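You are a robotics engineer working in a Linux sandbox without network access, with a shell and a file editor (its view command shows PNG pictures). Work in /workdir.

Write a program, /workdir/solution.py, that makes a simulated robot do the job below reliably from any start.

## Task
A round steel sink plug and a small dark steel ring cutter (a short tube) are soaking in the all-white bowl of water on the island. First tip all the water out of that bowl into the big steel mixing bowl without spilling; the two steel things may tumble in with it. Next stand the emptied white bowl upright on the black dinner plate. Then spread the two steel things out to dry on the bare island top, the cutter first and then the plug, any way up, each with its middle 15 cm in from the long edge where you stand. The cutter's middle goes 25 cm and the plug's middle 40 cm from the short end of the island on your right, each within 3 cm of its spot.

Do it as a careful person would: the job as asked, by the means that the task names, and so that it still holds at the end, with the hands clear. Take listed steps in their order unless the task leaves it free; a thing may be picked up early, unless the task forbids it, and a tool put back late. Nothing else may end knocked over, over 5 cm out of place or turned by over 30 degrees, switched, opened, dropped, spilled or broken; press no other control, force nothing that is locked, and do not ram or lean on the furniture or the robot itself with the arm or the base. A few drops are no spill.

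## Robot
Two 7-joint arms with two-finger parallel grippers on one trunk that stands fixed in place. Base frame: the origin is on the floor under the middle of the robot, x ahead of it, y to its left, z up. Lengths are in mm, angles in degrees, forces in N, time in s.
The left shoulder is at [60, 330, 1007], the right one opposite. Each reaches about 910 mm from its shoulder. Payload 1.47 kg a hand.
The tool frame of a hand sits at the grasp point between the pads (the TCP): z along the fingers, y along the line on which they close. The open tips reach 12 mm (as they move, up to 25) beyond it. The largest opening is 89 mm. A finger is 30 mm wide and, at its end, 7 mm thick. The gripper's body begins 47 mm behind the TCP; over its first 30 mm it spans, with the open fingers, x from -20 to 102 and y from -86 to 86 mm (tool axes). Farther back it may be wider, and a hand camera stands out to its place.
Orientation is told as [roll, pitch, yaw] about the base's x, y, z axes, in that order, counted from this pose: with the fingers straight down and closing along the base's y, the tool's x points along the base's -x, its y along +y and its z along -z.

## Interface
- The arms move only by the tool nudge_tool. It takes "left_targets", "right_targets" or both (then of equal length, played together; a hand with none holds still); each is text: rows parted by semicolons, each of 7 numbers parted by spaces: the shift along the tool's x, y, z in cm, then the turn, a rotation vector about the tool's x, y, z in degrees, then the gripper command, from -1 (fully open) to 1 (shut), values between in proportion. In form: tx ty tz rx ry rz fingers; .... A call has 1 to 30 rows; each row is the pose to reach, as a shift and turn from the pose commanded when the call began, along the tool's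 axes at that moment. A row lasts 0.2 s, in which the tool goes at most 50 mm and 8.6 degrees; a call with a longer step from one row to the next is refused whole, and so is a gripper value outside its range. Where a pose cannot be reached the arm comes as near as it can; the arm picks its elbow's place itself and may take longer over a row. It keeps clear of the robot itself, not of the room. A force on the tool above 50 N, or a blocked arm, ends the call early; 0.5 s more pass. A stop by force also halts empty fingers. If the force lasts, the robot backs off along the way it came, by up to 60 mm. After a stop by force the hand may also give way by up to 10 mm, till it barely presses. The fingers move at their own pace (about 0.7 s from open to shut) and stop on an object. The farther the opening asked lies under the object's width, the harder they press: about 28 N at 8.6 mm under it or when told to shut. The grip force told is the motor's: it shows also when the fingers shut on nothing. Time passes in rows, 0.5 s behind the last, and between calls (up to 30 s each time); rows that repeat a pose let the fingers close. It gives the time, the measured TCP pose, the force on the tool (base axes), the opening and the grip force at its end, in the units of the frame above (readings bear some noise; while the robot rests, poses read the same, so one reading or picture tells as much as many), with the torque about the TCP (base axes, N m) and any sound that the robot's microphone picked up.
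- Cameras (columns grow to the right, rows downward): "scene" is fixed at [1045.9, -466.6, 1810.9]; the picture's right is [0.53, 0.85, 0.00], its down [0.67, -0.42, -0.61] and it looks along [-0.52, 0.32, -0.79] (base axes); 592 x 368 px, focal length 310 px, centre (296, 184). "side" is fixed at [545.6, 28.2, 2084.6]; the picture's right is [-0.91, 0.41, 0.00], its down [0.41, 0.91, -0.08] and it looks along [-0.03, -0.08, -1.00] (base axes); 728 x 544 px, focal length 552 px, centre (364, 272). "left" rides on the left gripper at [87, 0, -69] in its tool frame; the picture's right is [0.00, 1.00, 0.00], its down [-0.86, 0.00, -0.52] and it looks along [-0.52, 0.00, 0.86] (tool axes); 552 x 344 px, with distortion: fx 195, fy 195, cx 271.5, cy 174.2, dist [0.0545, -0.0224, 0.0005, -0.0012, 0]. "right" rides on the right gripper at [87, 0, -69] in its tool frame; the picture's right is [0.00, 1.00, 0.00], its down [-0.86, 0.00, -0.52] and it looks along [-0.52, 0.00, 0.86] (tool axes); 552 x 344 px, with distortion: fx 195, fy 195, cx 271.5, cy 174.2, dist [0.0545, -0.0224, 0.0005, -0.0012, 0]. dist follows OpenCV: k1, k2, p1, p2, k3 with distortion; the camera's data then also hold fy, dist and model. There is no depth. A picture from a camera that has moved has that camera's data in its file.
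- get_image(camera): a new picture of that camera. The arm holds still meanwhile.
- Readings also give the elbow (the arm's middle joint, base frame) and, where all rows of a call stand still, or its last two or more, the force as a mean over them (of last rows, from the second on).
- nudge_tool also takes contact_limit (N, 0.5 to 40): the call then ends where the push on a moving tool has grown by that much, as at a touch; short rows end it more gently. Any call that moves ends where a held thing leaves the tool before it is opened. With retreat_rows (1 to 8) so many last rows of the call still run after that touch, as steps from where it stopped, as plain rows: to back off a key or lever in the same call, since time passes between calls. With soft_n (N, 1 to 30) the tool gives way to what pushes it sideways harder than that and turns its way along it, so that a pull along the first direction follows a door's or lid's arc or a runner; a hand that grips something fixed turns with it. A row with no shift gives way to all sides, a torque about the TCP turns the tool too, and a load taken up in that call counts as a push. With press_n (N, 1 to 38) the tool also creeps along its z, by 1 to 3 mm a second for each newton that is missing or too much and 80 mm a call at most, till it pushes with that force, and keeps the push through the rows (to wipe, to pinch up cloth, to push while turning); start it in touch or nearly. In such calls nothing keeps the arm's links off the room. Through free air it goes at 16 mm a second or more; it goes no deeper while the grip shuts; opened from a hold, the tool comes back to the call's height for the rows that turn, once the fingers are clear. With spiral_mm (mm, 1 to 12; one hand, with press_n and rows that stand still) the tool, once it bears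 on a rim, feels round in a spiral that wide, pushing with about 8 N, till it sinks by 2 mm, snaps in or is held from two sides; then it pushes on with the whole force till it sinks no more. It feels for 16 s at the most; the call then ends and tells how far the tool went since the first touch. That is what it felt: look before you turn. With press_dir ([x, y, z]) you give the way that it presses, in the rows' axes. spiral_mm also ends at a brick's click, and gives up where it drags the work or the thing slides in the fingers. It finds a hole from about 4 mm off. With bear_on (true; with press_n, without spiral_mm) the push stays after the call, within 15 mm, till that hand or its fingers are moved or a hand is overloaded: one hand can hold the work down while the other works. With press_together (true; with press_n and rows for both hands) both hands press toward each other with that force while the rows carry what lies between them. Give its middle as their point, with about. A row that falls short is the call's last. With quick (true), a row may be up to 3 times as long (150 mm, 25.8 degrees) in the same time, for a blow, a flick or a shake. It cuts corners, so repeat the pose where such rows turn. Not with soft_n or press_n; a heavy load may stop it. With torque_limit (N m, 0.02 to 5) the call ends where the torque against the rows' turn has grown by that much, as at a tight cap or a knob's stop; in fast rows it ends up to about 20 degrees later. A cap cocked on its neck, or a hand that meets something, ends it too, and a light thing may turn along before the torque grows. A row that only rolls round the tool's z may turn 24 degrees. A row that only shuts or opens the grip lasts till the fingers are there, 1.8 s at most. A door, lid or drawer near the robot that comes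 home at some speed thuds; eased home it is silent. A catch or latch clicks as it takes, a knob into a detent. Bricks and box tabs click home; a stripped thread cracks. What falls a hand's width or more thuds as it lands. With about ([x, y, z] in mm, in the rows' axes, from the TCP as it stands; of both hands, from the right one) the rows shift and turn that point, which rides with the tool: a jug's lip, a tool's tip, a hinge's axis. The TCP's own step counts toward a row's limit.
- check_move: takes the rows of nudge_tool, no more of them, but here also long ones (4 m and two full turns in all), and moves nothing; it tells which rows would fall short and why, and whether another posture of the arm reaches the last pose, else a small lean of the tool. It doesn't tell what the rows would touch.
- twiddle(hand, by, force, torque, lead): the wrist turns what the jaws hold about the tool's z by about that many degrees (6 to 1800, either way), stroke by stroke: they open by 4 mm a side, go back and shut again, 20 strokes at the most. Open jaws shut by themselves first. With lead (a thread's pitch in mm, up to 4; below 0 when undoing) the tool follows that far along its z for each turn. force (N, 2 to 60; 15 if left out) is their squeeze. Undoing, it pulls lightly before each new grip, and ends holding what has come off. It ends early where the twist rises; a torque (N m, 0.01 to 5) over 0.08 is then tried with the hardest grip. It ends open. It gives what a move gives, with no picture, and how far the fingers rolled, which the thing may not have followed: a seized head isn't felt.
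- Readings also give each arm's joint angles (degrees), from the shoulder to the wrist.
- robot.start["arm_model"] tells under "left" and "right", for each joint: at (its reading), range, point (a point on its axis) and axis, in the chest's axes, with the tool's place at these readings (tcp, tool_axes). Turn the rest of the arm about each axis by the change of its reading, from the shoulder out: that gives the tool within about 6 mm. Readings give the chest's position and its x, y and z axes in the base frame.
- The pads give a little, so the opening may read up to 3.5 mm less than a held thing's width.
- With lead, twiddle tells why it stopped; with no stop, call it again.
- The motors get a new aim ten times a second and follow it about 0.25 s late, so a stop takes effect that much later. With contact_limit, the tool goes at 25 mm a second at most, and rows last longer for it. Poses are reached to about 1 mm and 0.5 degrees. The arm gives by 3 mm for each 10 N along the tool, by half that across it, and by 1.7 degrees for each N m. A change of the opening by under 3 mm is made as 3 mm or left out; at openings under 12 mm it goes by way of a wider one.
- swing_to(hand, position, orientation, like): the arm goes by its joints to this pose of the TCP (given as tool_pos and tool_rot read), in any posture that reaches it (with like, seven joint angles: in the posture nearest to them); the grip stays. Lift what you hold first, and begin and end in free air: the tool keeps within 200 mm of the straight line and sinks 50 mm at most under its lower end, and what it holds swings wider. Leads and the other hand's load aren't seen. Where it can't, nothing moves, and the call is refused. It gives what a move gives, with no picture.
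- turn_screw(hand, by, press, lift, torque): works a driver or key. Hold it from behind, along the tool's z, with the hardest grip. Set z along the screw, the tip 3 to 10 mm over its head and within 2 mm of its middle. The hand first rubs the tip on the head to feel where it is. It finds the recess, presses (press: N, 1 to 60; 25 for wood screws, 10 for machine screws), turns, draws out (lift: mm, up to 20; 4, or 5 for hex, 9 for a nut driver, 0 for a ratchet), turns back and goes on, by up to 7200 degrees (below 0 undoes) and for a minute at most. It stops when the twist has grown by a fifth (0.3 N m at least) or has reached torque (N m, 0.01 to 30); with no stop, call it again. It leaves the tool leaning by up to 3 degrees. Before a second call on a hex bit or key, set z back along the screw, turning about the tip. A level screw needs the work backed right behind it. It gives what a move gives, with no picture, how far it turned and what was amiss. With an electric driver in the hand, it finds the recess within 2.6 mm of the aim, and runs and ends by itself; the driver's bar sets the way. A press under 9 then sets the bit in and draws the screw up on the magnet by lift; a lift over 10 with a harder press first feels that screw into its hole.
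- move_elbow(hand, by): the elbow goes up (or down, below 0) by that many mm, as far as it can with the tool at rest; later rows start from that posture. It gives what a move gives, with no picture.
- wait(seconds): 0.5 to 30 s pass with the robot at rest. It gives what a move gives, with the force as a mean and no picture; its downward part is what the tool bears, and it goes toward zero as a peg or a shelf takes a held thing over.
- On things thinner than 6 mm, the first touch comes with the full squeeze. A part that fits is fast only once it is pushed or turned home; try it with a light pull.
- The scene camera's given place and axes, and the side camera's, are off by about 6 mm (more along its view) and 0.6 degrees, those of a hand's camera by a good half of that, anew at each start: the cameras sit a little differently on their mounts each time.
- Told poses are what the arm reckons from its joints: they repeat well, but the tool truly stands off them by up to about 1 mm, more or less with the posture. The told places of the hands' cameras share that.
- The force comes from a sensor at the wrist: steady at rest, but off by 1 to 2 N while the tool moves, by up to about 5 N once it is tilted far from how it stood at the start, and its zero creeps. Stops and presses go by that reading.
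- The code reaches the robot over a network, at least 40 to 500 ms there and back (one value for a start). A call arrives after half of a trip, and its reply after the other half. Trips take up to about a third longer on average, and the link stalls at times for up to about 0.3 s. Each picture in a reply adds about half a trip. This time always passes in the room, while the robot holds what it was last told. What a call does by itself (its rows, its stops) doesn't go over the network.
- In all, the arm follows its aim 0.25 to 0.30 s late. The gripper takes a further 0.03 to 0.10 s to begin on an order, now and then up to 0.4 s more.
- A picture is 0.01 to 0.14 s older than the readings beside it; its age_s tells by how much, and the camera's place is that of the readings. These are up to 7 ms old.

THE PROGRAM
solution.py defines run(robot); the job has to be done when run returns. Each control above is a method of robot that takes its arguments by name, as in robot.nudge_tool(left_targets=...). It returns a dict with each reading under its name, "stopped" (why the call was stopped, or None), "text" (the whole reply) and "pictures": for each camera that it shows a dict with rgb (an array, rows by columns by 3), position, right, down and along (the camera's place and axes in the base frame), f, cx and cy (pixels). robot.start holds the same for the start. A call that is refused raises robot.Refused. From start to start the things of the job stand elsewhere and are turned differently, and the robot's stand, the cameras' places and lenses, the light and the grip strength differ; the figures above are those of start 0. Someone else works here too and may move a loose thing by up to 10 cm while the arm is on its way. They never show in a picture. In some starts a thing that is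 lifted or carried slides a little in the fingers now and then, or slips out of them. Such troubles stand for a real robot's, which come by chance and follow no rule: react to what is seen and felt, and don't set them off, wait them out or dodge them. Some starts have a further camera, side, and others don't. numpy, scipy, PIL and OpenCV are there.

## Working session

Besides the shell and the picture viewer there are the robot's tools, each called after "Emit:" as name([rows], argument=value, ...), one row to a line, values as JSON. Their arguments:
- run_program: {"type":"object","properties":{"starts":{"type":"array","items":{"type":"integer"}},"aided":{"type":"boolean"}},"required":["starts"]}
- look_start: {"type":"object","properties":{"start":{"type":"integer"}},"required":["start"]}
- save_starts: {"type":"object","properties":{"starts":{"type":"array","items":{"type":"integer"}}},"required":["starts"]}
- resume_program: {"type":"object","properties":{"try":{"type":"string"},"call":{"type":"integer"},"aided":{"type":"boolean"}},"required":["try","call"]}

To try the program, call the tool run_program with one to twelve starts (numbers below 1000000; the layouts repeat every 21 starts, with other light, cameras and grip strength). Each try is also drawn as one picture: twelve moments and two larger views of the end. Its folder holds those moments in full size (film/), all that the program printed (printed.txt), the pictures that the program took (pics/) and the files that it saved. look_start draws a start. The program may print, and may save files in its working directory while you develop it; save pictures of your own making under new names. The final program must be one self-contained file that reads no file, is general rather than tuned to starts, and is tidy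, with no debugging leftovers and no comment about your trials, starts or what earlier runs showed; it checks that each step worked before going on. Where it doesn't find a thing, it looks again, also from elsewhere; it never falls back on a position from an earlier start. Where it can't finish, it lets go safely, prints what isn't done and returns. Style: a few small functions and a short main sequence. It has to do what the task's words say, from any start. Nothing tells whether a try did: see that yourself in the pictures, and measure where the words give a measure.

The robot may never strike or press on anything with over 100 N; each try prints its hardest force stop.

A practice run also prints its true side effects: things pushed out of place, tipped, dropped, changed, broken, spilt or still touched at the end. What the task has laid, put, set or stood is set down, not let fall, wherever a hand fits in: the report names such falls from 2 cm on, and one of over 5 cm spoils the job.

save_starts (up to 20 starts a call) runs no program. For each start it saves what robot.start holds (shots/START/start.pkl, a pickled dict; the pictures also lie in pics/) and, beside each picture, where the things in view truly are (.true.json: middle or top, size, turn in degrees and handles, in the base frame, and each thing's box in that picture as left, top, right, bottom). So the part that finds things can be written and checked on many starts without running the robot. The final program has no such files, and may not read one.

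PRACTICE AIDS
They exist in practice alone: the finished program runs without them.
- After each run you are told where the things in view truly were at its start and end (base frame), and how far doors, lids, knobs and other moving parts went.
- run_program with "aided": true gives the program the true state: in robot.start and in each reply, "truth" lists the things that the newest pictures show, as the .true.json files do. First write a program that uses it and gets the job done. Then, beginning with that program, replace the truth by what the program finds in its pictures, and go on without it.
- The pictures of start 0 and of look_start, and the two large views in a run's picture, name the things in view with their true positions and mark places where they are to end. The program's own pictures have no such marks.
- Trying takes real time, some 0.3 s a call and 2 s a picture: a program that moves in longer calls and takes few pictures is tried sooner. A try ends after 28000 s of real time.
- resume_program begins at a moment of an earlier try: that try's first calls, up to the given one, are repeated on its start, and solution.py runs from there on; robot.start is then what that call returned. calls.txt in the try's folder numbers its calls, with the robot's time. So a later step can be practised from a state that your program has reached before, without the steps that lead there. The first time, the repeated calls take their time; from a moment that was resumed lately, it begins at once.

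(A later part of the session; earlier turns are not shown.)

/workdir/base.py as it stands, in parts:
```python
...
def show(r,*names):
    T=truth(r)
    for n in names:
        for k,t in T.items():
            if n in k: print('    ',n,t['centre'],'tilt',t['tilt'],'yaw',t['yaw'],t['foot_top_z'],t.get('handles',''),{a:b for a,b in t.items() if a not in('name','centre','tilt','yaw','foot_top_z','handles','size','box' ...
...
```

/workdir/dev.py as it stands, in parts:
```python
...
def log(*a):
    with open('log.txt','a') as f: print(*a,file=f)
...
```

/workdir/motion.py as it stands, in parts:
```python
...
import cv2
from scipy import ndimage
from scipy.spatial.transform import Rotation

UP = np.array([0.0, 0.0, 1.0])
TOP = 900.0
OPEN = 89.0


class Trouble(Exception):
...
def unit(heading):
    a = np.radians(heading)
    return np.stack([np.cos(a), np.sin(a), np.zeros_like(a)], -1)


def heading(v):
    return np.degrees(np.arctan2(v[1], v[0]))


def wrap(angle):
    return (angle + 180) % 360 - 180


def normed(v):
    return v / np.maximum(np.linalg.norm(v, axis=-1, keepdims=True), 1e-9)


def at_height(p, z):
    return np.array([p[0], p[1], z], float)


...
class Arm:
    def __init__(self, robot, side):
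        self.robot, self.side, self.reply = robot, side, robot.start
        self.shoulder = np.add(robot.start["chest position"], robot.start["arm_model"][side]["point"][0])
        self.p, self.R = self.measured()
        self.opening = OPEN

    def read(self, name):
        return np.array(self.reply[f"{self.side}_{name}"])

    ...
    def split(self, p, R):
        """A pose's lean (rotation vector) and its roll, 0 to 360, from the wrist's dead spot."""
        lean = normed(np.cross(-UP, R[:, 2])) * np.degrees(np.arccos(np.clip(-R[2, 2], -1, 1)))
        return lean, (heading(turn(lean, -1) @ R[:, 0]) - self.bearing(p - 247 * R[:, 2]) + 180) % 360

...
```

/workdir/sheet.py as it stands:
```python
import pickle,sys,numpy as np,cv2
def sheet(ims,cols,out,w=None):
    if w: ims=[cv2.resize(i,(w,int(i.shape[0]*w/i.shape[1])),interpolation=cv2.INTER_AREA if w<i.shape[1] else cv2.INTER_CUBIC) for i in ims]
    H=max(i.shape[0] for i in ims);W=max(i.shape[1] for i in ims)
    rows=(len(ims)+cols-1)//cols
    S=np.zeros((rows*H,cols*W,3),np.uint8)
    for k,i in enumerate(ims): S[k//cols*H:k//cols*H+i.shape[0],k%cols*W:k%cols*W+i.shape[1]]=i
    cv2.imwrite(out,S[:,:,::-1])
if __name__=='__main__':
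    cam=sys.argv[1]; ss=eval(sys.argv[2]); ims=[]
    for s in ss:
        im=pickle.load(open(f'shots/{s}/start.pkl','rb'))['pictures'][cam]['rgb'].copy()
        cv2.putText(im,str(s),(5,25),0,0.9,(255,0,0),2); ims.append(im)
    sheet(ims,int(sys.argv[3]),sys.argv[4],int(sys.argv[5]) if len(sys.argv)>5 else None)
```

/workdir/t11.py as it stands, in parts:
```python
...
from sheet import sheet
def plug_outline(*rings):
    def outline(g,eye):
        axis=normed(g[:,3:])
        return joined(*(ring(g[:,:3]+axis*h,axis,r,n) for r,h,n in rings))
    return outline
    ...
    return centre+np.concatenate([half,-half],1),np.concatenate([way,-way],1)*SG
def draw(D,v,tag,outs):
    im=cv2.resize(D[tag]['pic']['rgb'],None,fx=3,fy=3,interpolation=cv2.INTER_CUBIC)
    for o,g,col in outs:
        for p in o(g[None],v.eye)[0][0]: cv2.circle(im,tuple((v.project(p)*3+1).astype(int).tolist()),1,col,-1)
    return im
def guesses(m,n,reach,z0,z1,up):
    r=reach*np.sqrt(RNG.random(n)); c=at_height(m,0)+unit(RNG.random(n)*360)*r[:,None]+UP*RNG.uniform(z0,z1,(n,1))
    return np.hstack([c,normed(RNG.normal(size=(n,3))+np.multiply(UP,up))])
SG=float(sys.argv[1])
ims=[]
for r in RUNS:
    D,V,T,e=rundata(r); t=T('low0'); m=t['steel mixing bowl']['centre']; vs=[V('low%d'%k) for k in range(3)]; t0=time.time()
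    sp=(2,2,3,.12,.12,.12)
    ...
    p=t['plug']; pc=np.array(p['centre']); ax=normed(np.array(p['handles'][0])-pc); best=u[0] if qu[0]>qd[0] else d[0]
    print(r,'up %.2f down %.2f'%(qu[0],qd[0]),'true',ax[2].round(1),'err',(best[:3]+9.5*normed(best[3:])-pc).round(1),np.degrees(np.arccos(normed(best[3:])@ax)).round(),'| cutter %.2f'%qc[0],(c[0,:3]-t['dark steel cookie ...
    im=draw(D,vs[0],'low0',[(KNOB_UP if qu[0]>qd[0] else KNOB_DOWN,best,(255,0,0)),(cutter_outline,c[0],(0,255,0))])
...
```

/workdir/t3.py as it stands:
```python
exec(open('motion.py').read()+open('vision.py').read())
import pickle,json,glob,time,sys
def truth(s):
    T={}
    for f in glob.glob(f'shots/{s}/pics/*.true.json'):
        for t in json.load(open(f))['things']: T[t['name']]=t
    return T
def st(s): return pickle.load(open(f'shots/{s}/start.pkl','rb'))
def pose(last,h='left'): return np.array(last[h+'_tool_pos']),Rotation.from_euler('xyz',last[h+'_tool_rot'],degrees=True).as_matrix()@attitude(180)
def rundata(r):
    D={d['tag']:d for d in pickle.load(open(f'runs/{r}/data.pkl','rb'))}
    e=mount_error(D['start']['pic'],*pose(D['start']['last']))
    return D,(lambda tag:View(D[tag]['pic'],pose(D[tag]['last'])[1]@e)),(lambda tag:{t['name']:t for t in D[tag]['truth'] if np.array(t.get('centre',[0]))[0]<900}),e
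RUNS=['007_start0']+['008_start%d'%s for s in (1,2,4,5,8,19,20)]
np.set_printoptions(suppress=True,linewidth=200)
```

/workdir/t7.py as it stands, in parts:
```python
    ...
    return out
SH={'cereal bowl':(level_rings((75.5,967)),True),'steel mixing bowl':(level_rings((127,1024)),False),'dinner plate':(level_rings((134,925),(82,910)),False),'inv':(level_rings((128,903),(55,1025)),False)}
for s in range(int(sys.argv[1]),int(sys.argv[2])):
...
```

```bash
cd /workdir && cp vision.py vision_old.py && cat > vision.py <<'EOF'


# ---------------------------------------------------------------- fitting outlines to pictures

class View:
    """A picture with its camera, its thinned edges and its tones (brightness and warmth)."""

    def __init__(self, picture, shift=0.0):
        self.cam, self.eye = picture, picture["position"] + shift
        self.axes = np.column_stack([picture[k] for k in ("right", "down", "along")])
        self.rgb = rgb = picture["rgb"].astype(np.float32) + 5
        grey = cv2.resize(np.sqrt(rgb.mean(2)), None, fx=2, fy=2, interpolation=cv2.INTER_CUBIC)
        gx, gy = (cv2.Sobel(cv2.GaussianBlur(grey, (0, 0), 1.6), cv2.CV_32F, *d) for d in ((1, 0), (0, 1)))
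        ridge = cv2.Canny((100 * gx).astype(np.int16), (100 * gy).astype(np.int16), 10, 10, L2gradient=True) > 0
        size = np.hypot(gx, gy) + 1e-6
        self.edges = np.dstack([gx * gx - gy * gy, 2 * gx * gy]) * (ridge / (size ** 2 + 0.64))[..., None]
        matt = cv2.morphologyEx(cv2.GaussianBlur(rgb.mean(2), (0, 0), 0.6), cv2.MORPH_OPEN,
                                cv2.getStructuringElement(cv2.MORPH_ELLIPSE, (7, 7)))
        self.tones = np.log(np.dstack([matt, rgb[..., 0] / rgb[..., 2]]))
        self.blurred = {}

    def project(self, points):
        local = (points - self.eye) @ self.axes
        xy = local[..., :2] / np.maximum(local[..., 2:], 1e-3)
        r2 = np.minimum((xy ** 2).sum(-1, keepdims=True), 2.5)
        k1, k2 = self.cam.get("dist", (0, 0))[:2]
        return xy * (1 + r2 * (k1 + r2 * k2)) * self.cam["f"] + (self.cam["cx"], self.cam["cy"])

    def sample(self, layer, at, blur):
        """Values of a blurred layer at picture points; NaN outside the picture."""
        if (layer, blur) not in self.blurred:
            self.blurred[layer, blur] = cv2.GaussianBlur(getattr(self, layer), (0, 0), blur)
        at = at.astype(np.float32)
        return cv2.remap(self.blurred[layer, blur], at[..., 0], at[..., 1], cv2.INTER_LINEAR, borderValue=[np.nan] * 4)

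    def trace(self, points, tangents):
        at = self.project(points)
        return at, normed(self.project(points + tangents) - at)[..., ::-1] * (-1, 1)

    def step(self, outline, blur):
        at, across = self.trace(*outline)
        left, right = (self.sample("tones", at + across * side * (0.7 + blur), 0.6 * blur) for side in (-1, 1))
        return np.nan_to_num(left - right)

    def edginess(self, outline, blur):
        """Near 1 where a crisp edge runs all along the outline."""
        at, across = self.trace(*outline)
        e, c, s = np.nan_to_num(self.sample("edges", 2 * at + 0.5, 2 * blur)), across[..., 0], across[..., 1]
        return np.clip(5 * blur * (e[..., 0] * (c * c - s * s) + e[..., 1] * 2 * c * s), -0.3, 1).mean(-1)

    def darkness(self, outline, blur):
        """Near 1 where the inside of the outline is darker and warmer than its surroundings."""
        return np.tanh(self.step(outline, blur) @ (1.4, -WARM)).mean(-1)

    def contrast(self, outline, blur):
        """Near 1 where the two sides of the outline differ steadily in brightness or colour."""
        steps = self.step(outline, blur)
        return np.tanh(np.linalg.norm(steps.reshape(len(steps), -1, 8, 2).mean(2) * (5, 15), axis=-1) ** 2).mean(-1)

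    def colours(self, points):
        return self.sample("rgb", self.project(points)[None], 0.7)[0]


def fit(views, measure, outline, guesses, spread, blurs=(3, 2, 1), keep=30):
    """Climb from the best guesses to where the outline suits the views best; gives that and its score."""
    def score(trials, blur):
        parts = np.array_split(trials, len(trials) // 4000 + 1)
        return np.concatenate([np.mean([measure(v, outline(g, v.eye), blur) for v in views], 0) for g in parts])

    best = guesses[np.argsort(-score(guesses, blurs[0]))[:keep]]
    for blur in blurs:
        for shrink in (1, 0.7, 0.5, 0.3):
            trials = best[:, None] + RNG.normal(size=(len(best), 40, best.shape[1])) * spread * shrink * blur / 3
            trials[:, 0] = best
            scores = score(trials.reshape(-1, best.shape[1]), blur).reshape(len(best), -1)
            best = trials[np.arange(len(best)), scores.argmax(1)]
    return best[scores.max(1).argmax()], scores.max()


def grid(centre, reach, step):
    axis = np.arange(-reach, reach + 1, step)
    offsets = np.stack(np.meshgrid(axis, axis), -1).reshape(-1, 2)
    return np.asarray(centre)[:2] + offsets[np.hypot(*offsets.T) <= reach]


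def ring(centres, axes, radius, count):
    """Points and tangents of circles."""
    a = normed(np.cross(axes, [0.6, 0.8, 0.001]))[..., None, :]
    b = np.cross(axes[..., None, :], a)
    t = np.linspace(0, 2 * np.pi, count, endpoint=False)[:, None]
    points = centres[..., None, :] + radius * (a * np.cos(t) + b * np.sin(t))
    return points, np.broadcast_to(b * np.cos(t) - a * np.sin(t), points.shape)


def stroke(starts, ways, spans):
    """Points and tangents of straight lines."""
    points = starts[:, None] + ways[:, None] * spans[:, None]
    return points, np.broadcast_to(ways[:, None], points.shape)


def joined(*outlines):
    return tuple(np.concatenate(part, -2) for part in zip(*outlines))


def level_rings(*rings):
    """Outline of a round thing that stands level, from circles given as (radius, height)."""
    return lambda xy, eye: joined(*(ring(at_height(xy, z), UP, r, int(r / 3) + 8) for r, z in rings))


def tilted_rings(*rings):
    """Outline of a round thing (middle and axis), from circles given as (radius, offset, weight)."""
    return lambda g, eye: joined(*(ring(g[:, :3] + normed(g[:, 3:]) * h, normed(g[:, 3:]), r, n) for r, h, n in rings))


def cutter_outline(g, eye):
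    centre, axis = g[:, None, :3], normed(g[:, None, 3:])
    side = normed(np.cross(axis, centre - eye))
    out = np.cross(axis, side) * np.sign((axis * (centre - eye)).sum(-1, keepdims=True))
    t = np.linspace(0.15, 0.85, 6)[:, None] * np.pi
    half = np.hstack([15 * axis + 10 * (side * np.cos(t) + out * np.sin(t)),
                      np.linspace(12, -12, 7)[:, None] * axis - 10 * side])
    way = np.hstack([out * np.cos(t) - side * np.sin(t), np.repeat(-axis, 7, 1)])
    return centre + np.hstack([half, -half]), np.hstack([way, -way])


def corner_outline(g, eye):
    """The island's two edges from its near right corner (x, y, heading of the short edge)."""
    return joined(*(stroke(at_height(g, TOP), unit(g[:, 2] + a), np.linspace(10, 650, 48)) for a in (0, 90)))


def mount_error(picture, p, R):
    """How far a hand's camera sits off its told place (tool axes), from where its open fingers show."""
    corners = np.array([[15.8, 52, -10.5], [15.8, 51.4, 9.3], [15.8, 44.5, 9.3], [-14.2, 44.5, 10.2], [-14.2, 44.6, -27.5]])
    points, tangents = (a.reshape(-1, 3) for a in stroke(corners[:-1], np.diff(corners, axis=0), np.linspace(0.15, 0.85, 6)))
    points, tangents = np.vstack([points, points * (1, -1, 1)]), normed(np.vstack([tangents, tangents * (1, -1, 1)]))
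    shift, score = fit([View(picture)], View.edginess, lambda g, eye: (p + (points - g[:, None]) @ R.T, tangents @ R.T),
                       RNG.normal(size=(2000, 3)) * 4, 2, (2, 1, 0.7), 12)
    return shift if score > 0.4 else np.zeros(3)

WARM = 3
EOF
python3 - <<'EOF'
import re
s=open('/workdir/motion.py').read()
s=s.replace("""def at_height(p, z):
    return np.array([p[0], p[1], z], float)""","""def at_height(p, z):
    return np.insert(np.asarray(p, float)[..., :2], 2, z, -1)""")
s=s.replace("from scipy import ndimage\n","").replace("OPEN = 89.0\n","OPEN = 89.0\nRNG = np.random.default_rng(0)\n")
open('/workdir/motion.py','w').write(s)
EOF
cat > t13.py <<'EOF'
exec(open('t3.py').read())
new=mount_error
O={}; exec(open('motion.py').read()+open('vision_old.py').read(),O)
for s in range(40):
    d=st(s); out=[]
    for h in('left','right'):
        a=new(d['pictures'][h],*pose(d,h)); b=O['mount_error'](d['pictures'][h],*pose(d,h)); out.append('%s %s'%(b.round(1),(a-b).round(1)))
    print(s,*out)
EOF
python3 t13.py
```

```text
0 [-0.8 -0.8  0.1] [-0.  0. -0.] [4.  1.8 0.2] [ 0.  0. -0.]
1 [-3.7 -2.3  7.5] [ 0.1  0.  -0.1] [1.1 4.2 4.6] [-0. -0.  0.]
2 [ 0.9  3.6 -1.2] [ 0. -0. -0.] [ 3.9  4.  -3.9] [0.5 0.1 0.4]
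3 [ 3.7  0.6 -3.2] [-0.   0.   0.1] [ 2.6 -0.   2.2] [ 0.1 -0.  -0. ]
4 [-1.8  1.5 -1. ] [-0.  0.  0.] [ 0.2  0.5 -3.1] [0. 0. 0.]
5 [-2.8  1.3  2.5] [-0. -0.  0.] [ 0.8  2.1 -0.9] [0. 0. 0.]
6 [ 3.6 -2.9  2.7] [-0. -0.  0.] [ 2.4 -1.4 -0.8] [ 0.  0. -0.]
7 [ 0.5 -4.6  0.8] [ 0. -0. -0.] [ 4.6 -1.3 -3.2] [ 0.  0. -0.]
8 [-7.5  2.4  2. ] [ 0.  0. -0.] [ 3.1 -1.2  1.8] [ 0.  0. -0.]
9 [-0.2  0.8 -1.7] [-0. -0.  0.] [1.6 5.6 0.2] [ 0.   0.  -0.1]
10 [-1.6 -1.1 -1.4] [ 0.1 -0.   0. ] [-1.4  3.1 -3.2] [-0. -0.  0.]
11 [-3.   1.9  1.7] [-0.  0.  0.] [ 5.2  1.2 -3.4] [-0. -0.  0.]
12 [-1.   0.9 -2. ] [-0.1 -0.  -0.1] [-1.4 -1.4  0.4] [-0.  -0.   0.1]
13 [-2.2 -3.7  0.7] [-0.  0. -0.] [ 1.1 -0.9  2.2] [-0.  -0.   0.1]
14 [-0.2  0.3  1.3] [-0. -0.  0.] [ 3.7 -2.5 -2.9] [0. 0. 0.]
15 [ 1.9  3.2 -3.1] [-0.  0.  0.] [1.6 0.7 3.7] [-0.1 -0.   0.1]
16 [1.4 0.  4.6] [ 0.1  0.  -0. ] [ 0.2 -2.6  0.8] [ 0. -0. -0.]
17 [ 2.1 -1.6 -2.2] [-0.   0.   0.1] [ 3.4 -0.1  2.6] [-0. -0.  0.]
18 [-3.7  0.1  4.1] [-0. -0. -0.] [-4.8 -0.6  7. ] [0. 0. 0.]
19 [-2.1 -1.9  4.2] [-0. -0.  0.] [ 0.7  4.4 -3.9] [ 0. -0.  0.]
20 [ 0.2 -1.1  1.3] [-0.  -0.  -0.1] [-2.8  0.9  1.3] [-0.  -0.   0.1]
21 [1.1 2.9 2.5] [ 0. -0. -0.] [-0.7  0.5  3.3] [-0. -0. -0.]
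22 [-0.1  7.3  2.3] [-0. -0.  0.] [ 4.  -2.1 -3.3] [ 0. -0.  0.]
23 [-0.2 -1.9  0.8] [ 0.1 -0.  -0. ] [ 1.5  2.3 -5. ] [ 0.  0. -0.]
24 [1.7 0.9 0.9] [ 0.  0. -0.] [ 1.  -2.8  0.7] [ 0.  -0.1  0. ]
25 [ 3.7  4.8 -1.6] [ 0. -0.  0.] [-1.2  1.6  5.4] [-0.  -0.   0.1]
26 [-2.8  5.1  4.7] [-0. -0.  0.] [ 1.9 -0.4  3.5] [-0. -0.  0.]
27 [-1.3  1.2  1.7] [ 0. -0. -0.] [ 0.  -1.8  0.3] [ 0.1  0.  -0.1]
28 [-1.2  2.9  3.3] [-0.1 -0.   0. ] [0.7 0.9 4.7] [ 0.1 -0.  -0. ]
29 [-1.3 -0.  -1.1] [0. 0. 0.] [-1.7 -3.  -1.5] [-0.  0.  0.]
30 [-1.2  5.   1.5] [ 0.  0. -0.] [-1.3  0.1  4.4] [-0.  -0.   0.1]
31 [-0.3 -0.7  2.4] [0. 0. 0.] [-1.1  1.  -1.9] [ 0.1  0.  -0.1]
32 [-2.  -0.2 -2.6] [-0.  0. -0.] [-3.2  0.   3.6] [-0.  0. -0.]
33 [-4.2 -1.  -1.9] [ 0. -0. -0.] [3.6 1.5 0.2] [0. 0. 0.]
34 [ 3.   1.1 -5.9] [-0. -0.  0.] [ 5.9 -1.5  2.7] [0. 0. 0.]
35 [-3.4  0.4 -3.4] [-0.  -0.   0.1] [-2.4  1.4  6. ] [ 0.1  0.  -0.1]
36 [-1.9  0.7  1.7] [ 0. -0. -0.] [-0.5 -0.7 -5.3] [ 0. -0. -0.]
37 [-0.7 -1.8  4.7] [-0.   0.   0.1] [0.8 1.8 4.1] [ 0.  0. -0.]
38 [-2.5  0.8  3.2] [-0.  0.  0.] [ 0.8 -0.2 -4.5] [-0.1 -0.   0.1]
39 [-1.4  3.1 -1.1] [ 0. -0. -0.] [-3.8  4.3  7.3] [ 0.1  0.  -0.1]
```

```bash
cd /workdir && cat > t14.py <<'EOF'
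exec(open('t3.py').read())
def true_corner(s):
    I=truth(s)['concrete island top']; return (np.array(I['top'])+unit(I['yaw'])*1090-unit(I['yaw']+90)*434)[:2],I['yaw']+90
def sviews(d,side=False): return [View(d['pictures'][h],pose(d,h)[1]@mount_error(d['pictures'][h],*pose(d,h))) for h in('left','right')]+[View(d['pictures'][c]) for c in ('scene','side')[:1+side]]
def find_corner(V):
    G=np.array([[*xy,a] for a in np.arange(-60,61,3.) for xy in grid((350,-350),450,15)])
    return fit(V,View.contrast,corner_outline,G,(8,8,1),(5,3,2,1))
def white(V,xy,dz=0):
    pts=level_rings((70,960+dz),(68,945+dz),(60,930+dz))(xy[None],0)[0][0]
    out=[]
    for v in V:
        c=v.colours(pts); w=np.log(c[:,0]/c[:,2])-np.median(v.tones[...,1]); out.append((np.nanmedian(c)/np.median(v.rgb),np.nanmean(np.abs(w)>0.4)))
    return np.nanmean(out,0).round(2)
if __name__=='__main__':
  for s in range(int(sys.argv[1]),int(sys.argv[2])):
    d=st(s); T=truth(s); t0=time.time(); V=sviews(d)
    r,q=find_corner(V); c,a=true_corner(s); t1=time.time()
    G=grid([500,200],750,8); out=[]
    for k in range(3):
        b,qb=fit(V,View.edginess,level_rings((75.5,967)),G,4,(3,2)); G=G[np.linalg.norm(G-b,axis=1)>60]
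        out.append('%d %.2f %s'%(np.linalg.norm(b-T['cereal bowl']['centre'][:2]),qb,white(V,b)))
    print(s,(r[:2]-c).round(),round(r[2]-a,1),round(q,2),round(t1-t0,1),out)
EOF
python3 t14.py 0 20 2>/dev/null > v/o1 & python3 t14.py 20 40 2>/dev/null >v/o2; wait; cat v/o1 v/o2
```

```text
0 [-10.  -2.] 0.1 0.7 6.5 ['6 0.88 [1.22 0.  ]', '236 0.46 [0.39 0.  ]', '493 0.43 [0.82 0.12]']
1 [-1.  3.] 0.1 0.73 6.1 ['1 0.98 [1.33 0.  ]', '498 0.52 [0.87 0.13]', '202 0.32 [0.41 0.  ]']
2 [ 3. -3.] 0.5 0.65 6.1 ['0 0.83 [1.28 0.  ]', '506 0.50 [0.95 0.15]', '665 0.35 [0.58 0.84]']
3 [-8. -3.] 0.2 0.62 6.1 ['4 0.90 [1.34 0.  ]', '499 0.49 [0.73 0.21]', '440 0.33 [0.99 0.12]']
4 [-40.  -3.] 0.0 0.65 6.3 ['0 0.95 [1.3 0. ]', '498 0.48 [0.85 0.13]', '238 0.37 [0.31 0.  ]']
5 [-3. -0.] -0.0 0.47 6.2 ['1 0.97 [1.35 0.  ]', '502 0.39 [0.88 0.15]', '151 0.37 [0.41 0.  ]']
6 [317. 274.] 0.6 0.41 6.2 ['3 0.98 [1.33 0.  ]', '226 0.45 [0.39 0.  ]', '508 0.44 [0.88 0.15]']
7 [-2. -3.] 0.7 0.59 6.2 ['5 0.98 [1.26 0.  ]', '493 0.56 [0.81 0.18]', '146 0.34 [0.41 0.  ]']
8 [-1. -2.] 0.1 0.69 6.1 ['2 0.97 [1.29 0.  ]', '505 0.47 [0.82 0.15]', '148 0.42 [0.41 0.  ]']
9 [-13.   2.] -0.4 0.62 5.9 ['0 0.96 [1.29 0.  ]', '233 0.49 [0.4 0. ]', '496 0.46 [0.9  0.11]']
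10 [306. 306.] -25.2 0.53 6.0 ['3 0.68 [1.29 0.  ]', '164 0.44 [0.4 0. ]', '276 0.38 [0.49 0.  ]']
11 [-10.  -2.] -1.1 0.58 5.8 ['4 0.94 [1.27 0.  ]', '506 0.47 [0.72 0.21]', '200 0.37 [0.38 0.  ]']
12 [462. 481.] -21.6 0.5 6.2 ['2 0.89 [1.2 0. ]', '500 0.77 [1.21 0.23]', '186 0.41 [0.5 0. ]']
13 [-2.  8.] -0.2 0.61 6.8 ['2 0.90 [1.37 0.  ]', '495 0.48 [0.92 0.18]', '429 0.30 [1.   0.12]']
14 [-5. -4.] -0.1 0.66 6.2 ['6 0.95 [1.27 0.  ]', '498 0.59 [0.91 0.15]', '445 0.35 [0.94 0.22]']
15 [-16.  20.] -0.4 0.56 7.1 ['4 0.71 [1.21 0.  ]', '476 0.42 [0.86 0.1 ]', '790 0.31 [0.69 0.87]']
16 [295. 298.] -26.0 0.49 6.6 ['0 0.96 [1.32 0.  ]', '497 0.59 [0.92 0.21]', '433 0.34 [0.97 0.1 ]']
17 [-10.  -1.] -0.2 0.7 6.7 ['2 0.95 [1.29 0.  ]', '497 0.47 [0.91 0.12]', '238 0.38 [0.37 0.  ]']
18 [273. 311.] -35.7 0.45 6.7 ['8 0.77 [1.36 0.  ]', '503 0.32 [0.8  0.18]', '732 0.25 [0.86 0.05]']
19 [-8.  3.] 0.1 0.65 6.4 ['3 0.93 [1.28 0.  ]', '494 0.62 [0.88 0.19]', '356 0.32 [1.04 0.  ]']
20 [261. 367.] -36.3 0.47 6.6 ['7 0.86 [1.29 0.  ]', '495 0.45 [0.93 0.16]', '801 0.38 [0.63 0.91]']
21 [331. 303.] -22.7 0.4 6.1 ['5 0.84 [1.18 0.  ]', '223 0.51 [0.38 0.  ]', '497 0.44 [0.85 0.12]']
22 [-0. -5.] -0.1 0.67 6.1 ['2 0.95 [1.26 0.  ]', '501 0.53 [0.86 0.18]', '231 0.38 [0.5 0. ]']
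23 [-4.  2.] -0.4 0.72 6.2 ['0 0.87 [1.26 0.  ]', '500 0.61 [0.88 0.17]', '290 0.37 [0.37 0.  ]']
24 [321. 287.] -32.0 0.5 6.0 ['3 0.66 [1.3 0. ]', '488 0.33 [0.86 0.11]', '470 0.31 [0.83 0.34]']
25 [314. 291.] -24.5 0.46 6.1 ['5 0.88 [1.3 0. ]', '493 0.63 [0.85 0.26]', '160 0.40 [0.36 0.  ]']
26 [ 2. -6.] 0.2 0.48 6.2 ['1 0.94 [1.26 0.  ]', '503 0.51 [0.84 0.2 ]', '227 0.48 [0.4 0. ]']
27 [-10.  -3.] -0.6 0.59 6.1 ['5 0.96 [1.31 0.  ]', '230 0.46 [0.4 0. ]', '498 0.42 [0.82 0.12]']
28 [ 0. -2.] -0.1 0.57 6.0 ['3 0.97 [1.34 0.  ]', '507 0.60 [0.82 0.19]', '149 0.33 [0.41 0.  ]']
29 [-10.  -2.] 0.2 0.71 6.1 ['3 0.96 [1.29 0.  ]', '504 0.48 [0.8  0.21]', '150 0.47 [0.39 0.  ]']
30 [268. 270.] -30.6 0.52 5.9 ['1 0.90 [1.35 0.  ]', '503 0.56 [0.77 0.22]', '173 0.39 [0.38 0.  ]']
31 [307. 283.] -25.0 0.55 5.8 ['5 0.84 [1.22 0.  ]', '226 0.51 [0.39 0.  ]', '498 0.48 [0.82 0.17]']
32 [-7.  0.] -0.5 0.7 6.1 ['5 0.96 [1.35 0.  ]', '507 0.49 [0.87 0.22]', '155 0.35 [0.39 0.  ]']
33 [287. 304.] -25.3 0.45 6.4 ['3 0.90 [1.23 0.  ]', '496 0.53 [0.99 0.21]', '175 0.35 [0.38 0.  ]']
34 [283. 294.] -29.4 0.58 6.1 ['2 0.97 [1.34 0.  ]', '503 0.66 [0.9  0.24]', '214 0.42 [0.38 0.  ]']
35 [-10.   5.] 0.3 0.59 6.6 ['5 0.80 [1.2 0. ]', '494 0.58 [0.88 0.15]', '221 0.36 [0.43 0.  ]']
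36 [324. 327.] -25.4 0.44 6.7 ['6 0.78 [1.25 0.  ]', '167 0.49 [0.38 0.  ]', '213 0.45 [0.37 0.  ]']
37 [ 0. -2.] 0.3 0.65 7.2 ['3 0.95 [1.33 0.  ]', '495 0.62 [0.89 0.24]', '341 0.31 [1.08 0.  ]']
38 [ 0. -1.] 0.1 0.67 6.5 ['0 0.95 [1.33 0.  ]', '497 0.44 [0.71 0.16]', '220 0.42 [0.36 0.  ]']
39 [326. 304.] -23.9 0.43 6.7 ['2 0.97 [1.3 0. ]', '498 0.47 [0.84 0.12]', '151 0.32 [0.38 0.  ]']
```

```bash
cd /workdir && python3 - <<'EOF'
s=open('vision.py').read()
s=s.replace("""        steps = self.step(outline, blur)
        return np.tanh(np.linalg.norm(steps.reshape(len(steps), -1, 8, 2).mean(2) * (5, 15), axis=-1) ** 2).mean(-1)
""","""        steps = np.tanh(self.step(outline, blur) * (10, 25))
        return np.abs(steps.reshape(len(steps), 4, -1, 2).mean(2)).mean((1, 2))
""").replace("np.linspace(10, 650, 48)","np.linspace(10, 650, 32)")
open('vision.py','w').write(s)
EOF
cat > t15.py <<'EOF'
exec(open('t14.py').read().split("if __name__")[0])
def find_corner(V):
    G=np.array([[*xy,a] for a in np.arange(-60,61,4.) for xy in grid((350,-350),450,20)])
    return fit(V,View.contrast,corner_outline,G,(8,8,1),(6,4,2,1))
if sys.argv[1]=='r':
  for r in RUNS[1:]:
    D,V,T,e=rundata(r); s=int(r.split('start')[1]); d=st(s); c,a=true_corner(s)
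    pk=View(D['park']['pic'])
    for vs in ([V('corner')],[pk],sviews(d)+[pk,V('corner')]):
        g,q=find_corner(vs); print((g[:2]-c).round(),round(g[2]-a,1),round(q,2),end=' | ')
    print(r)
else:
  for s in range(int(sys.argv[1]),int(sys.argv[2])):
    d=st(s); t0=time.time(); V=sviews(d)
    r,q=find_corner(V); c,a=true_corner(s); t1=time.time()
    print(s,(r[:2]-c).round(),round(r[2]-a,1),round(q,2),round(t1-t0,1),end=' | ')
EOF
python3 t15.py 0 40 2>/dev/null > v/o1 & python3 t15.py r >v/o2; wait; cat v/o2 v/o1
```

```text
[-88.   7.] -0.1 0.47 | [-82. -14.] 0.3 0.61 | [2. 0.] 0.5 0.5 | 008_start1
[-85.   1.] -0.3 0.51 | [ 322. -106.] 14.9 0.58 | [ 3. -1.] 0.4 0.44 | 008_start2
[-49.  -2.] 0.8 0.52 | [-46. -28.] 2.6 0.55 | [-3. -2.] -0.1 0.51 | 008_start4
[-0. -1.] -0.3 0.39 | [11.  2.] -1.0 0.49 | [-1. -2.] -0.2 0.36 | 008_start5
[-88.  -4.] -0.3 0.45 | [-3. -7.] -0.5 0.64 | [-1. -3.] 0.1 0.47 | 008_start8
[-43.  -2.] 1.2 0.47 | [-52.  -9.] -0.2 0.74 | [1. 1.] 0.2 0.49 | 008_start19
[-53.   2.] -0.2 0.45 | [405. -71.] 8.1 0.51 | [-49.  -4.] 0.5 0.39 | 008_start20
0 [-9. -2.] 0.2 0.58 2.6 | 1 [-10.   3.] -0.1 0.62 2.5 | 2 [ 3. -1.] 0.4 0.51 2.5 | 3 [-11.  -2.] 0.0 0.56 2.7 | 4 [-4.  3.] -0.3 0.61 2.6 | 5 [-0.  0.] 0.4 0.38 2.6 | 6 [ -1. 228.] -0.2 0.45 2.6 | 7 [-2. -3.] 0.3 0.57 2.5 | 8 [-13.  -2.] -0.1 0.56 2.5 | 9 [-17.  -1.] -0.0 0.51 2.5 | 10 [-14.  -4.] 0.1 0.41 2.5 | 11 [-10.  -2.] -1.0 0.49 2.5 | 12 [413. 500.] -19.3 0.3 2.5 | 13 [-2.  3.] -0.1 0.56 2.4 | 14 [-5. -4.] -0.2 0.61 2.4 | 15 [-16.  15.] -0.1 0.46 2.4 | 16 [ 2. -4.] 0.4 0.48 2.2 | 17 [-3. -3.] 0.0 0.61 2.1 | 18 [-1. -1.] -0.4 0.45 2.3 | 19 [1. 2.] 0.2 0.59 2.4 | 20 [-7. -4.] 0.5 0.48 2.5 | 21 [-3. -3.] -0.1 0.48 2.7 | 22 [-13.  -5.] -0.1 0.59 2.5 | 23 [-4.  2.] -0.4 0.59 2.5 | 24 [-1.  5.] 0.0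 0.42 2.7 | 25 [-10.  -3.] 0.0 0.54 2.7 | 26 [ 2. -6.] -0.0 0.42 2.7 | 27 [-8.  2.] -0.4 0.44 2.6 | 28 [-8.  0.] -0.9 0.49 2.8 | 29 [-10.  -4.] 0.1 0.53 2.6 | 30 [-3.  3.] -0.5 0.5 2.8 | 31 [-2. -3.] -0.0 0.49 2.7 | 32 [-9.  1.] -0.7 0.57 2.5 | 33 [-5.  2.] -0.1 0.32 2.6 | 34 [ 1. -1.] -0.2 0.63 2.6 | 35 [-11.   3.] 0.3 0.54 2.7 | 36 [-12. 237.] -0.2 0.52 2.7 | 37 [ 1. -2.] 0.5 0.61 2.7 | 38 [ 1. -2.] 0.3 0.6 2.6 | 39 [-1. -2.] -0.3 0.41 2.5 | 
```

```bash
cd /workdir && cat > t15.py <<'EOF'
exec(open('t14.py').read().split("if __name__")[0])
def find_corner(V,spot):
    around=ring(at_height(spot[None],TOP),UP,130,48)[0]
    tops={v:np.nanmedian(v.sample('tones',v.project(around),1)[0],0) for v in V}
    def border(v,outline,blur):
        at,across=v.trace(*outline)
        a,b=(np.exp(-np.linalg.norm((v.sample('tones',at+across*side*(0.7+blur),0.6*blur+B)-tops[v])/SC,axis=-1)) for side in(-1,1))
        return np.nan_to_num(b-a).mean(-1)
    def outline(g,eye):
        c=at_height(g,TOP); s=np.linspace(10,600,32)
        return joined(stroke(c,-unit(g[:,2]),-s),stroke(c,unit(g[:,2]+90),s))
    G=np.array([[*xy,a] for a in np.arange(-60,61,4.) for xy in grid((350,-350),450,20)])
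    return fit(V,border,outline,G,(8,8,1),(6,4,2,1))
SC=eval(sys.argv[1]); B=float(sys.argv[2])
if sys.argv[3]=='r':
  for r in RUNS[1:]:
    D,V,T,e=rundata(r); s=int(r.split('start')[1]); d=st(s); c,a=true_corner(s)
    pk=View(D['park']['pic']); b=np.array(truth(s)['cereal bowl']['centre'])
    for vs in ([V('corner')],[pk],sviews(d)+[pk,V('corner')]):
        g,q=find_corner(vs,b); print((g[:2]-c).round(),round(g[2]-a,1),round(q,2),end=' | ')
    print(r)
else:
  for s in range(0,40):
    d=st(s); t0=time.time(); V=sviews(d)
    r,q=find_corner(V,np.array(truth(s)['cereal bowl']['centre'])); c,a=true_corner(s); t1=time.time()
    print(s,(r[:2]-c).round(),round(r[2]-a,1),round(q,2),end=' | ')
EOF
python3 t15.py "(0.5,0.1)" 0.3 s 2>/dev/null > v/o1 & python3 t15.py "(0.5,0.1)" 0.3 r >v/o2; wait; cat v/o2 v/o1
```

```text
[-2.  6.] 0.1 0.27 | [229. -10.] 27.2 0.19 | [-1.  2.] 0.0 0.26 | 008_start1
[1. 0.] 0.0 0.29 | [ 37. 346.] -17.2 0.21 | [ 1. -1.] 0.2 0.19 | 008_start2
[-2. -1.] 0.1 0.25 | [ 18. 219.] -16.4 0.23 | [-1. -1.] 0.0 0.23 | 008_start4
[2. 0.] 0.1 0.29 | [ 163. -352.] -109.2 0.3 | [2. 2.] 0.2 0.17 | 008_start5
[ 0. -5.] -0.2 0.26 | [-43. 242.] -16.3 0.25 | [ 0. -2.] 0.1 0.25 | 008_start8
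[2. 1.] 0.3 0.23 | [174.  -7.] 26.1 0.18 | [ 1. -1.] 0.3 0.19 | 008_start19
[2. 1.] 0.1 0.26 | [ 21. 289.] -15.7 0.24 | [-16.  -5.] 0.2 0.18 | 008_start20
0 [-2. -3.] 0.1 0.25 | 1 [-0.  1.] 0.1 0.29 | 2 [17. -2.] 0.4 0.25 | 3 [ 1. -6.] 0.4 0.2 | 4 [ 0. -1.] 0.1 0.24 | 5 [3. 2.] 0.5 0.2 | 6 [ 1. -6.] 0.1 0.2 | 7 [-2. -3.] 0.4 0.19 | 8 [-2. -2.] 0.1 0.3 | 9 [-18.  -0.] 0.2 0.22 | 10 [-4.  0.] -0.0 0.15 | 11 [-1. -7.] -0.2 0.23 | 12 [-24.  -5.] -0.4 0.12 | 13 [-2.  3.] 0.1 0.22 | 14 [-5. -5.] 0.0 0.27 | 15 [-23.   0.] 0.3 0.2 | 16 [-1. -4.] 0.1 0.21 | 17 [-2. -2.] -0.1 0.27 | 18 [ 0. -2.] -0.1 0.16 | 19 [ 1. -0.] 0.3 0.21 | 20 [-15.  -6.] 0.2 0.26 | 21 [-3. -7.] 0.0 0.22 | 22 [-2. -7.] -0.1 0.32 | 23 [-2. -1.] 0.2 0.29 | 24 [ 18. -25.] 1.3 0.19 | 25 [-2. -3.] -0.2 0.23 | 26 [-10.  -2.] -0.8 0.21 | 27 [ 0. -6.] 0.6 0.16 | 28 [ 1. -5.] 0.1 0.2 | 29 [ 3. -4.] 0.4 0.21 | 30 [-1. -2.] -0.1 0.21 | 31 [-2. -3.] -0.2 0.24 | 32 [11. -3.] -0.1 0.24 | 33 [ -7. -17.] -0.1 0.14 | 34 [ 1. -3.] -0.1 0.27 | 35 [-17.   3.] 0.3 0.21 | 36 [-2. -1.] -0.1 0.15 | 37 [-2. -2.] 0.1 0.24 | 38 [ 0. -7.] 0.2 0.25 | 39 [-3. -1.] -0.3 0.16 | 
```

```bash
cd /workdir && cat > t16.py <<'EOF'
exec(open('t11.py').read().split("def plug_outline")[0])
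src=open('t11.py').read(); exec(src[src.index('def draw'):src.index('SG=float')])
for r in RUNS:
    D,V,T,e=rundata(r); s=int(r.split('start')[1]); out=[]
    for tag,name,o in(('pre','cereal bowl',level_rings((75.5,967))),('over','steel mixing bowl',level_rings((129.5,1025),(122.3,1023))),('near','dinner plate',level_rings((134,925),(82,910))),('placed','cereal bowl',level_rings((75.5,973))),('high','steel mixing bowl',level_rings((129.5,1025),(122.3,1023))),('low0','steel mixing bowl',level_rings((129.5,1025),(122.3,1023)))):
        if tag not in D: continue
        c=np.array(T(tag).get(name,truth(s)[name])['centre'][:2]); v=V(tag); G=grid(c+(13,-9),130,4)
        b,q=fit([v],View.edginess,o,G,3); b2,q2=fit([v],View.edginess,o,G[np.linalg.norm(G-b,axis=1)>35],3)
        out.append('%s %s %.2f/%.2f'%(tag,(b-c).round(),q,q2))
    print(*out,sep=' | ')
for r in RUNS:
    D,V,T,e=rundata(r); t=T('low0'); m=t['steel mixing bowl']['centre']; vs=[V('low%d'%k) for k in range(3)]; tc=t['dark steel cookie cutter']
    for WARM in (0,3,6,10):
        G=guesses(m,20000,70,912,925,0)
        c,q=fit(vs,View.darkness,cutter_outline,G,(2,2,2,.2,.2,.2),(3,2,1,0.5))
        c2,q2=fit(vs,View.darkness,cutter_outline,G[np.linalg.norm(G[:,:3]-tc['centre'],axis=1)>30],(2,2,2,.2,.2,.2),(3,2,1,0.5))
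        print('%.2f/%.2f'%(q,q2),(c[:3]-tc['centre']).round(),round(wrap(2*(heading(c[3:])-tc['yaw']-90))/2),end=' | ')
    print()
EOF
python3 t16.py
```

```text
pre [ 6. -2.] 0.73/0.39 | over [ 1. -1.] 0.38/0.12 | near [5. 3.] 0.32/0.18 | placed [ 2. -2.] 0.71/0.22 | high [1. 0.] 0.54/0.43 | low0 [ 1. -1.] 0.25/0.20
pre [1. 1.] 0.70/0.37 | over [-4.  1.] 0.31/0.18 | near [3. 7.] 0.29/0.16 | placed [2. 1.] 0.71/0.27 | high [-4.  1.] 0.54/0.29 | low0 [-3.  2.] 0.24/0.14
pre [ 5. -1.] 0.78/0.24 | over [1. 1.] 0.34/0.27 | near [ 3. -4.] 0.33/0.15 | placed [ 5. -2.] 0.65/0.28 | high [-0.  2.] 0.66/0.32 | low0 [-2.  2.] 0.25/0.16
pre [5. 0.] 0.76/0.36 | over [-1. -2.] 0.32/0.19 | near [2. 5.] 0.28/0.15 | placed [1. 1.] 0.68/0.25 | high [-2. -1.] 0.69/0.29 | low0 [-1. -2.] 0.32/0.16
pre [ 2. -2.] 0.78/0.35 | over [2. 1.] 0.23/0.17 | near [-2.  2.] 0.28/0.22 | placed [ 3. -2.] 0.70/0.22 | high [0. 1.] 0.64/0.26 | low0 [1. 0.] 0.31/0.15
pre [6. 1.] 0.65/0.35 | over [ 3. -6.] 0.18/0.10 | near [5. 7.] 0.21/0.17 | placed [5. 1.] 0.67/0.25 | high [-1.  0.] 0.52/0.25 | low0 [-3.  1.] 0.22/0.12
pre [ 5. -0.] 0.76/0.39 | over [-1. -0.] 0.36/0.12 | near [3. 5.] 0.33/0.21 | placed [ 2. -1.] 0.61/0.25 | high [-1.  0.] 0.62/0.28 | low0 [0. 1.] 0.31/0.15
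pre [ 1. -2.] 0.73/0.38 | over [ 1. -1.] 0.29/0.17 | near [2. 3.] 0.27/0.15 | placed [ 2. -1.] 0.80/0.28 | high [ 0. -1.] 0.66/0.32 | low0 [-0. -1.] 0.33/0.18
0.52/0.39 [ 1. -0. -0.] 1 | 0.63/0.39 [ 1. -0. -1.] 1 | 0.71/0.39 [ 1. -0. -0.] 1 | 0.79/0.39 [ 1. -0. -1.] 0 | 
0.20/0.20 [28.  9.  3.] 29 | 0.22/0.24 [28.  7.  5.] -58 | 0.27/0.26 [-28.  -3.   9.] -79 | 0.31/0.31 [-28.  -3.  10.] -74 | 
0.62/0.30 [1. 2. 1.] 0 | 0.76/0.33 [0. 2. 1.] 0 | 0.85/0.35 [0. 2. 0.] 0 | 0.91/0.38 [0. 2. 1.] 0 | 
0.44/0.23 [1. 6. 4.] 12 | 0.53/0.25 [1. 6. 3.] 13 | 0.61/0.28 [1. 6. 3.] 13 | 0.68/0.31 [1. 6. 3.] 13 | 
0.18/0.18 [ 20. -28.   9.] 56 | 0.24/0.25 [ 12. -32.   1.] 44 | 0.27/0.28 [ 16. -31.   5.] 45 | 0.31/0.31 [ 16. -31.   3.] 46 | 
0.31/0.21 [ 1.  1. -0.] 1 | 0.47/0.23 [ 1.  1. -0.] 1 | 0.59/0.26 [ 1.  2. -1.] 1 | 0.72/0.31 [ 1.  2. -1.] 1 | 
0.26/0.26 [-23. -33. -26.] -74 | 0.29/0.29 [-23. -33. -25.] -81 | 0.33/0.33 [-23. -33. -25.] -81 | 0.38/0.38 [-23. -34. -25.] -80 | 
0.42/0.26 [-0. -2.  2.] 0 | 0.51/0.28 [-1. -2. -1.] 0 | 0.61/0.30 [-0. -1. -0.] -1 | 0.71/0.33 [-0. -2. -1.] 0 | 
```

```bash
cd /workdir && cat > t17.py <<'EOF'
exec(open('t3.py').read())
R=[rundata(r) for r in RUNS]
for tag,dz in(('pre',0),('placed',6)):
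  vs=[(V(tag),np.array(T(tag).get('cereal bowl',T(tag).get('plug'))['centre'][:2])) for D,V,T,e in R]
  for r,z in((75.5,967),(74.5,966),(74.5,964),(74,967),(73.5,965),(75,963)):
    E=[];Q=[]
    for v,c in vs:
        b,q=fit([v],View.edginess,level_rings((r,z+dz)),grid(c,16,2),1,(2,1)); a=heading(c-(60,330)); E.append([(b-c)@unit(a)[:2],(b-c)@unit(a+90)[:2]]);Q.append(q)
    print(tag,r,z,np.mean(E,0).round(1),np.std(E,0).round(1),np.mean(Q).round(2))
EOF
python3 t17.py
```

```text
pre 75.5 967 [3.3 1.3] [1.9 1.9] 0.74
pre 74.5 966 [4.3 1.9] [1.3 1.5] 0.64
pre 74.5 964 [5.6 2.5] [2.  2.7] 0.59
pre 74 967 [3.3 1.3] [1.3 1.5] 0.65
pre 73.5 965 [4.5 1.9] [2.1 2. ] 0.58
pre 75 963 [5.8 3.5] [1.4 1.6] 0.58
placed 75.5 967 [2.5 0.5] [1.5 1.7] 0.69
placed 74.5 966 [ 3.  -0.7] [0.7 1.8] 0.56
placed 74.5 964 [5.9 1.6] [3.5 2.4] 0.46
placed 74 967 [ 1.9 -1.3] [0.7 1.8] 0.56
placed 73.5 965 [7.8 2.3] [3.9 1.7] 0.45
placed 75 963 [6.7 1.4] [3.2 1.6] 0.46
```

```bash
cd /workdir && sed -i 's/for r,z in(.*):$/for r,z in((75,968),(75.5,969),(76,968),(75,970),(76,970)):/' t17.py && python3 t17.py
```

```text
pre 75 968 [2.  0.9] [1.8 1.8] 0.74
pre 75.5 969 [-0.   0.1] [0.8 1.4] 0.79
pre 76 968 [1.  0.7] [0.8 1.4] 0.8
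pre 75 970 [-1.1 -0.5] [0.9 1.4] 0.79
pre 76 970 [-1.1  0.6] [1.2 1.4] 0.66
placed 75 968 [1.3 0. ] [1.4 1.7] 0.7
placed 75.5 969 [0.1 0.2] [0.9 1.7] 0.78
placed 76 968 [1.2 0.8] [1.  1.7] 0.79
placed 75 970 [-1.  -0.3] [1.  1.7] 0.78
placed 76 970 [-0.9  0.8] [1.2 1.7] 0.65
```

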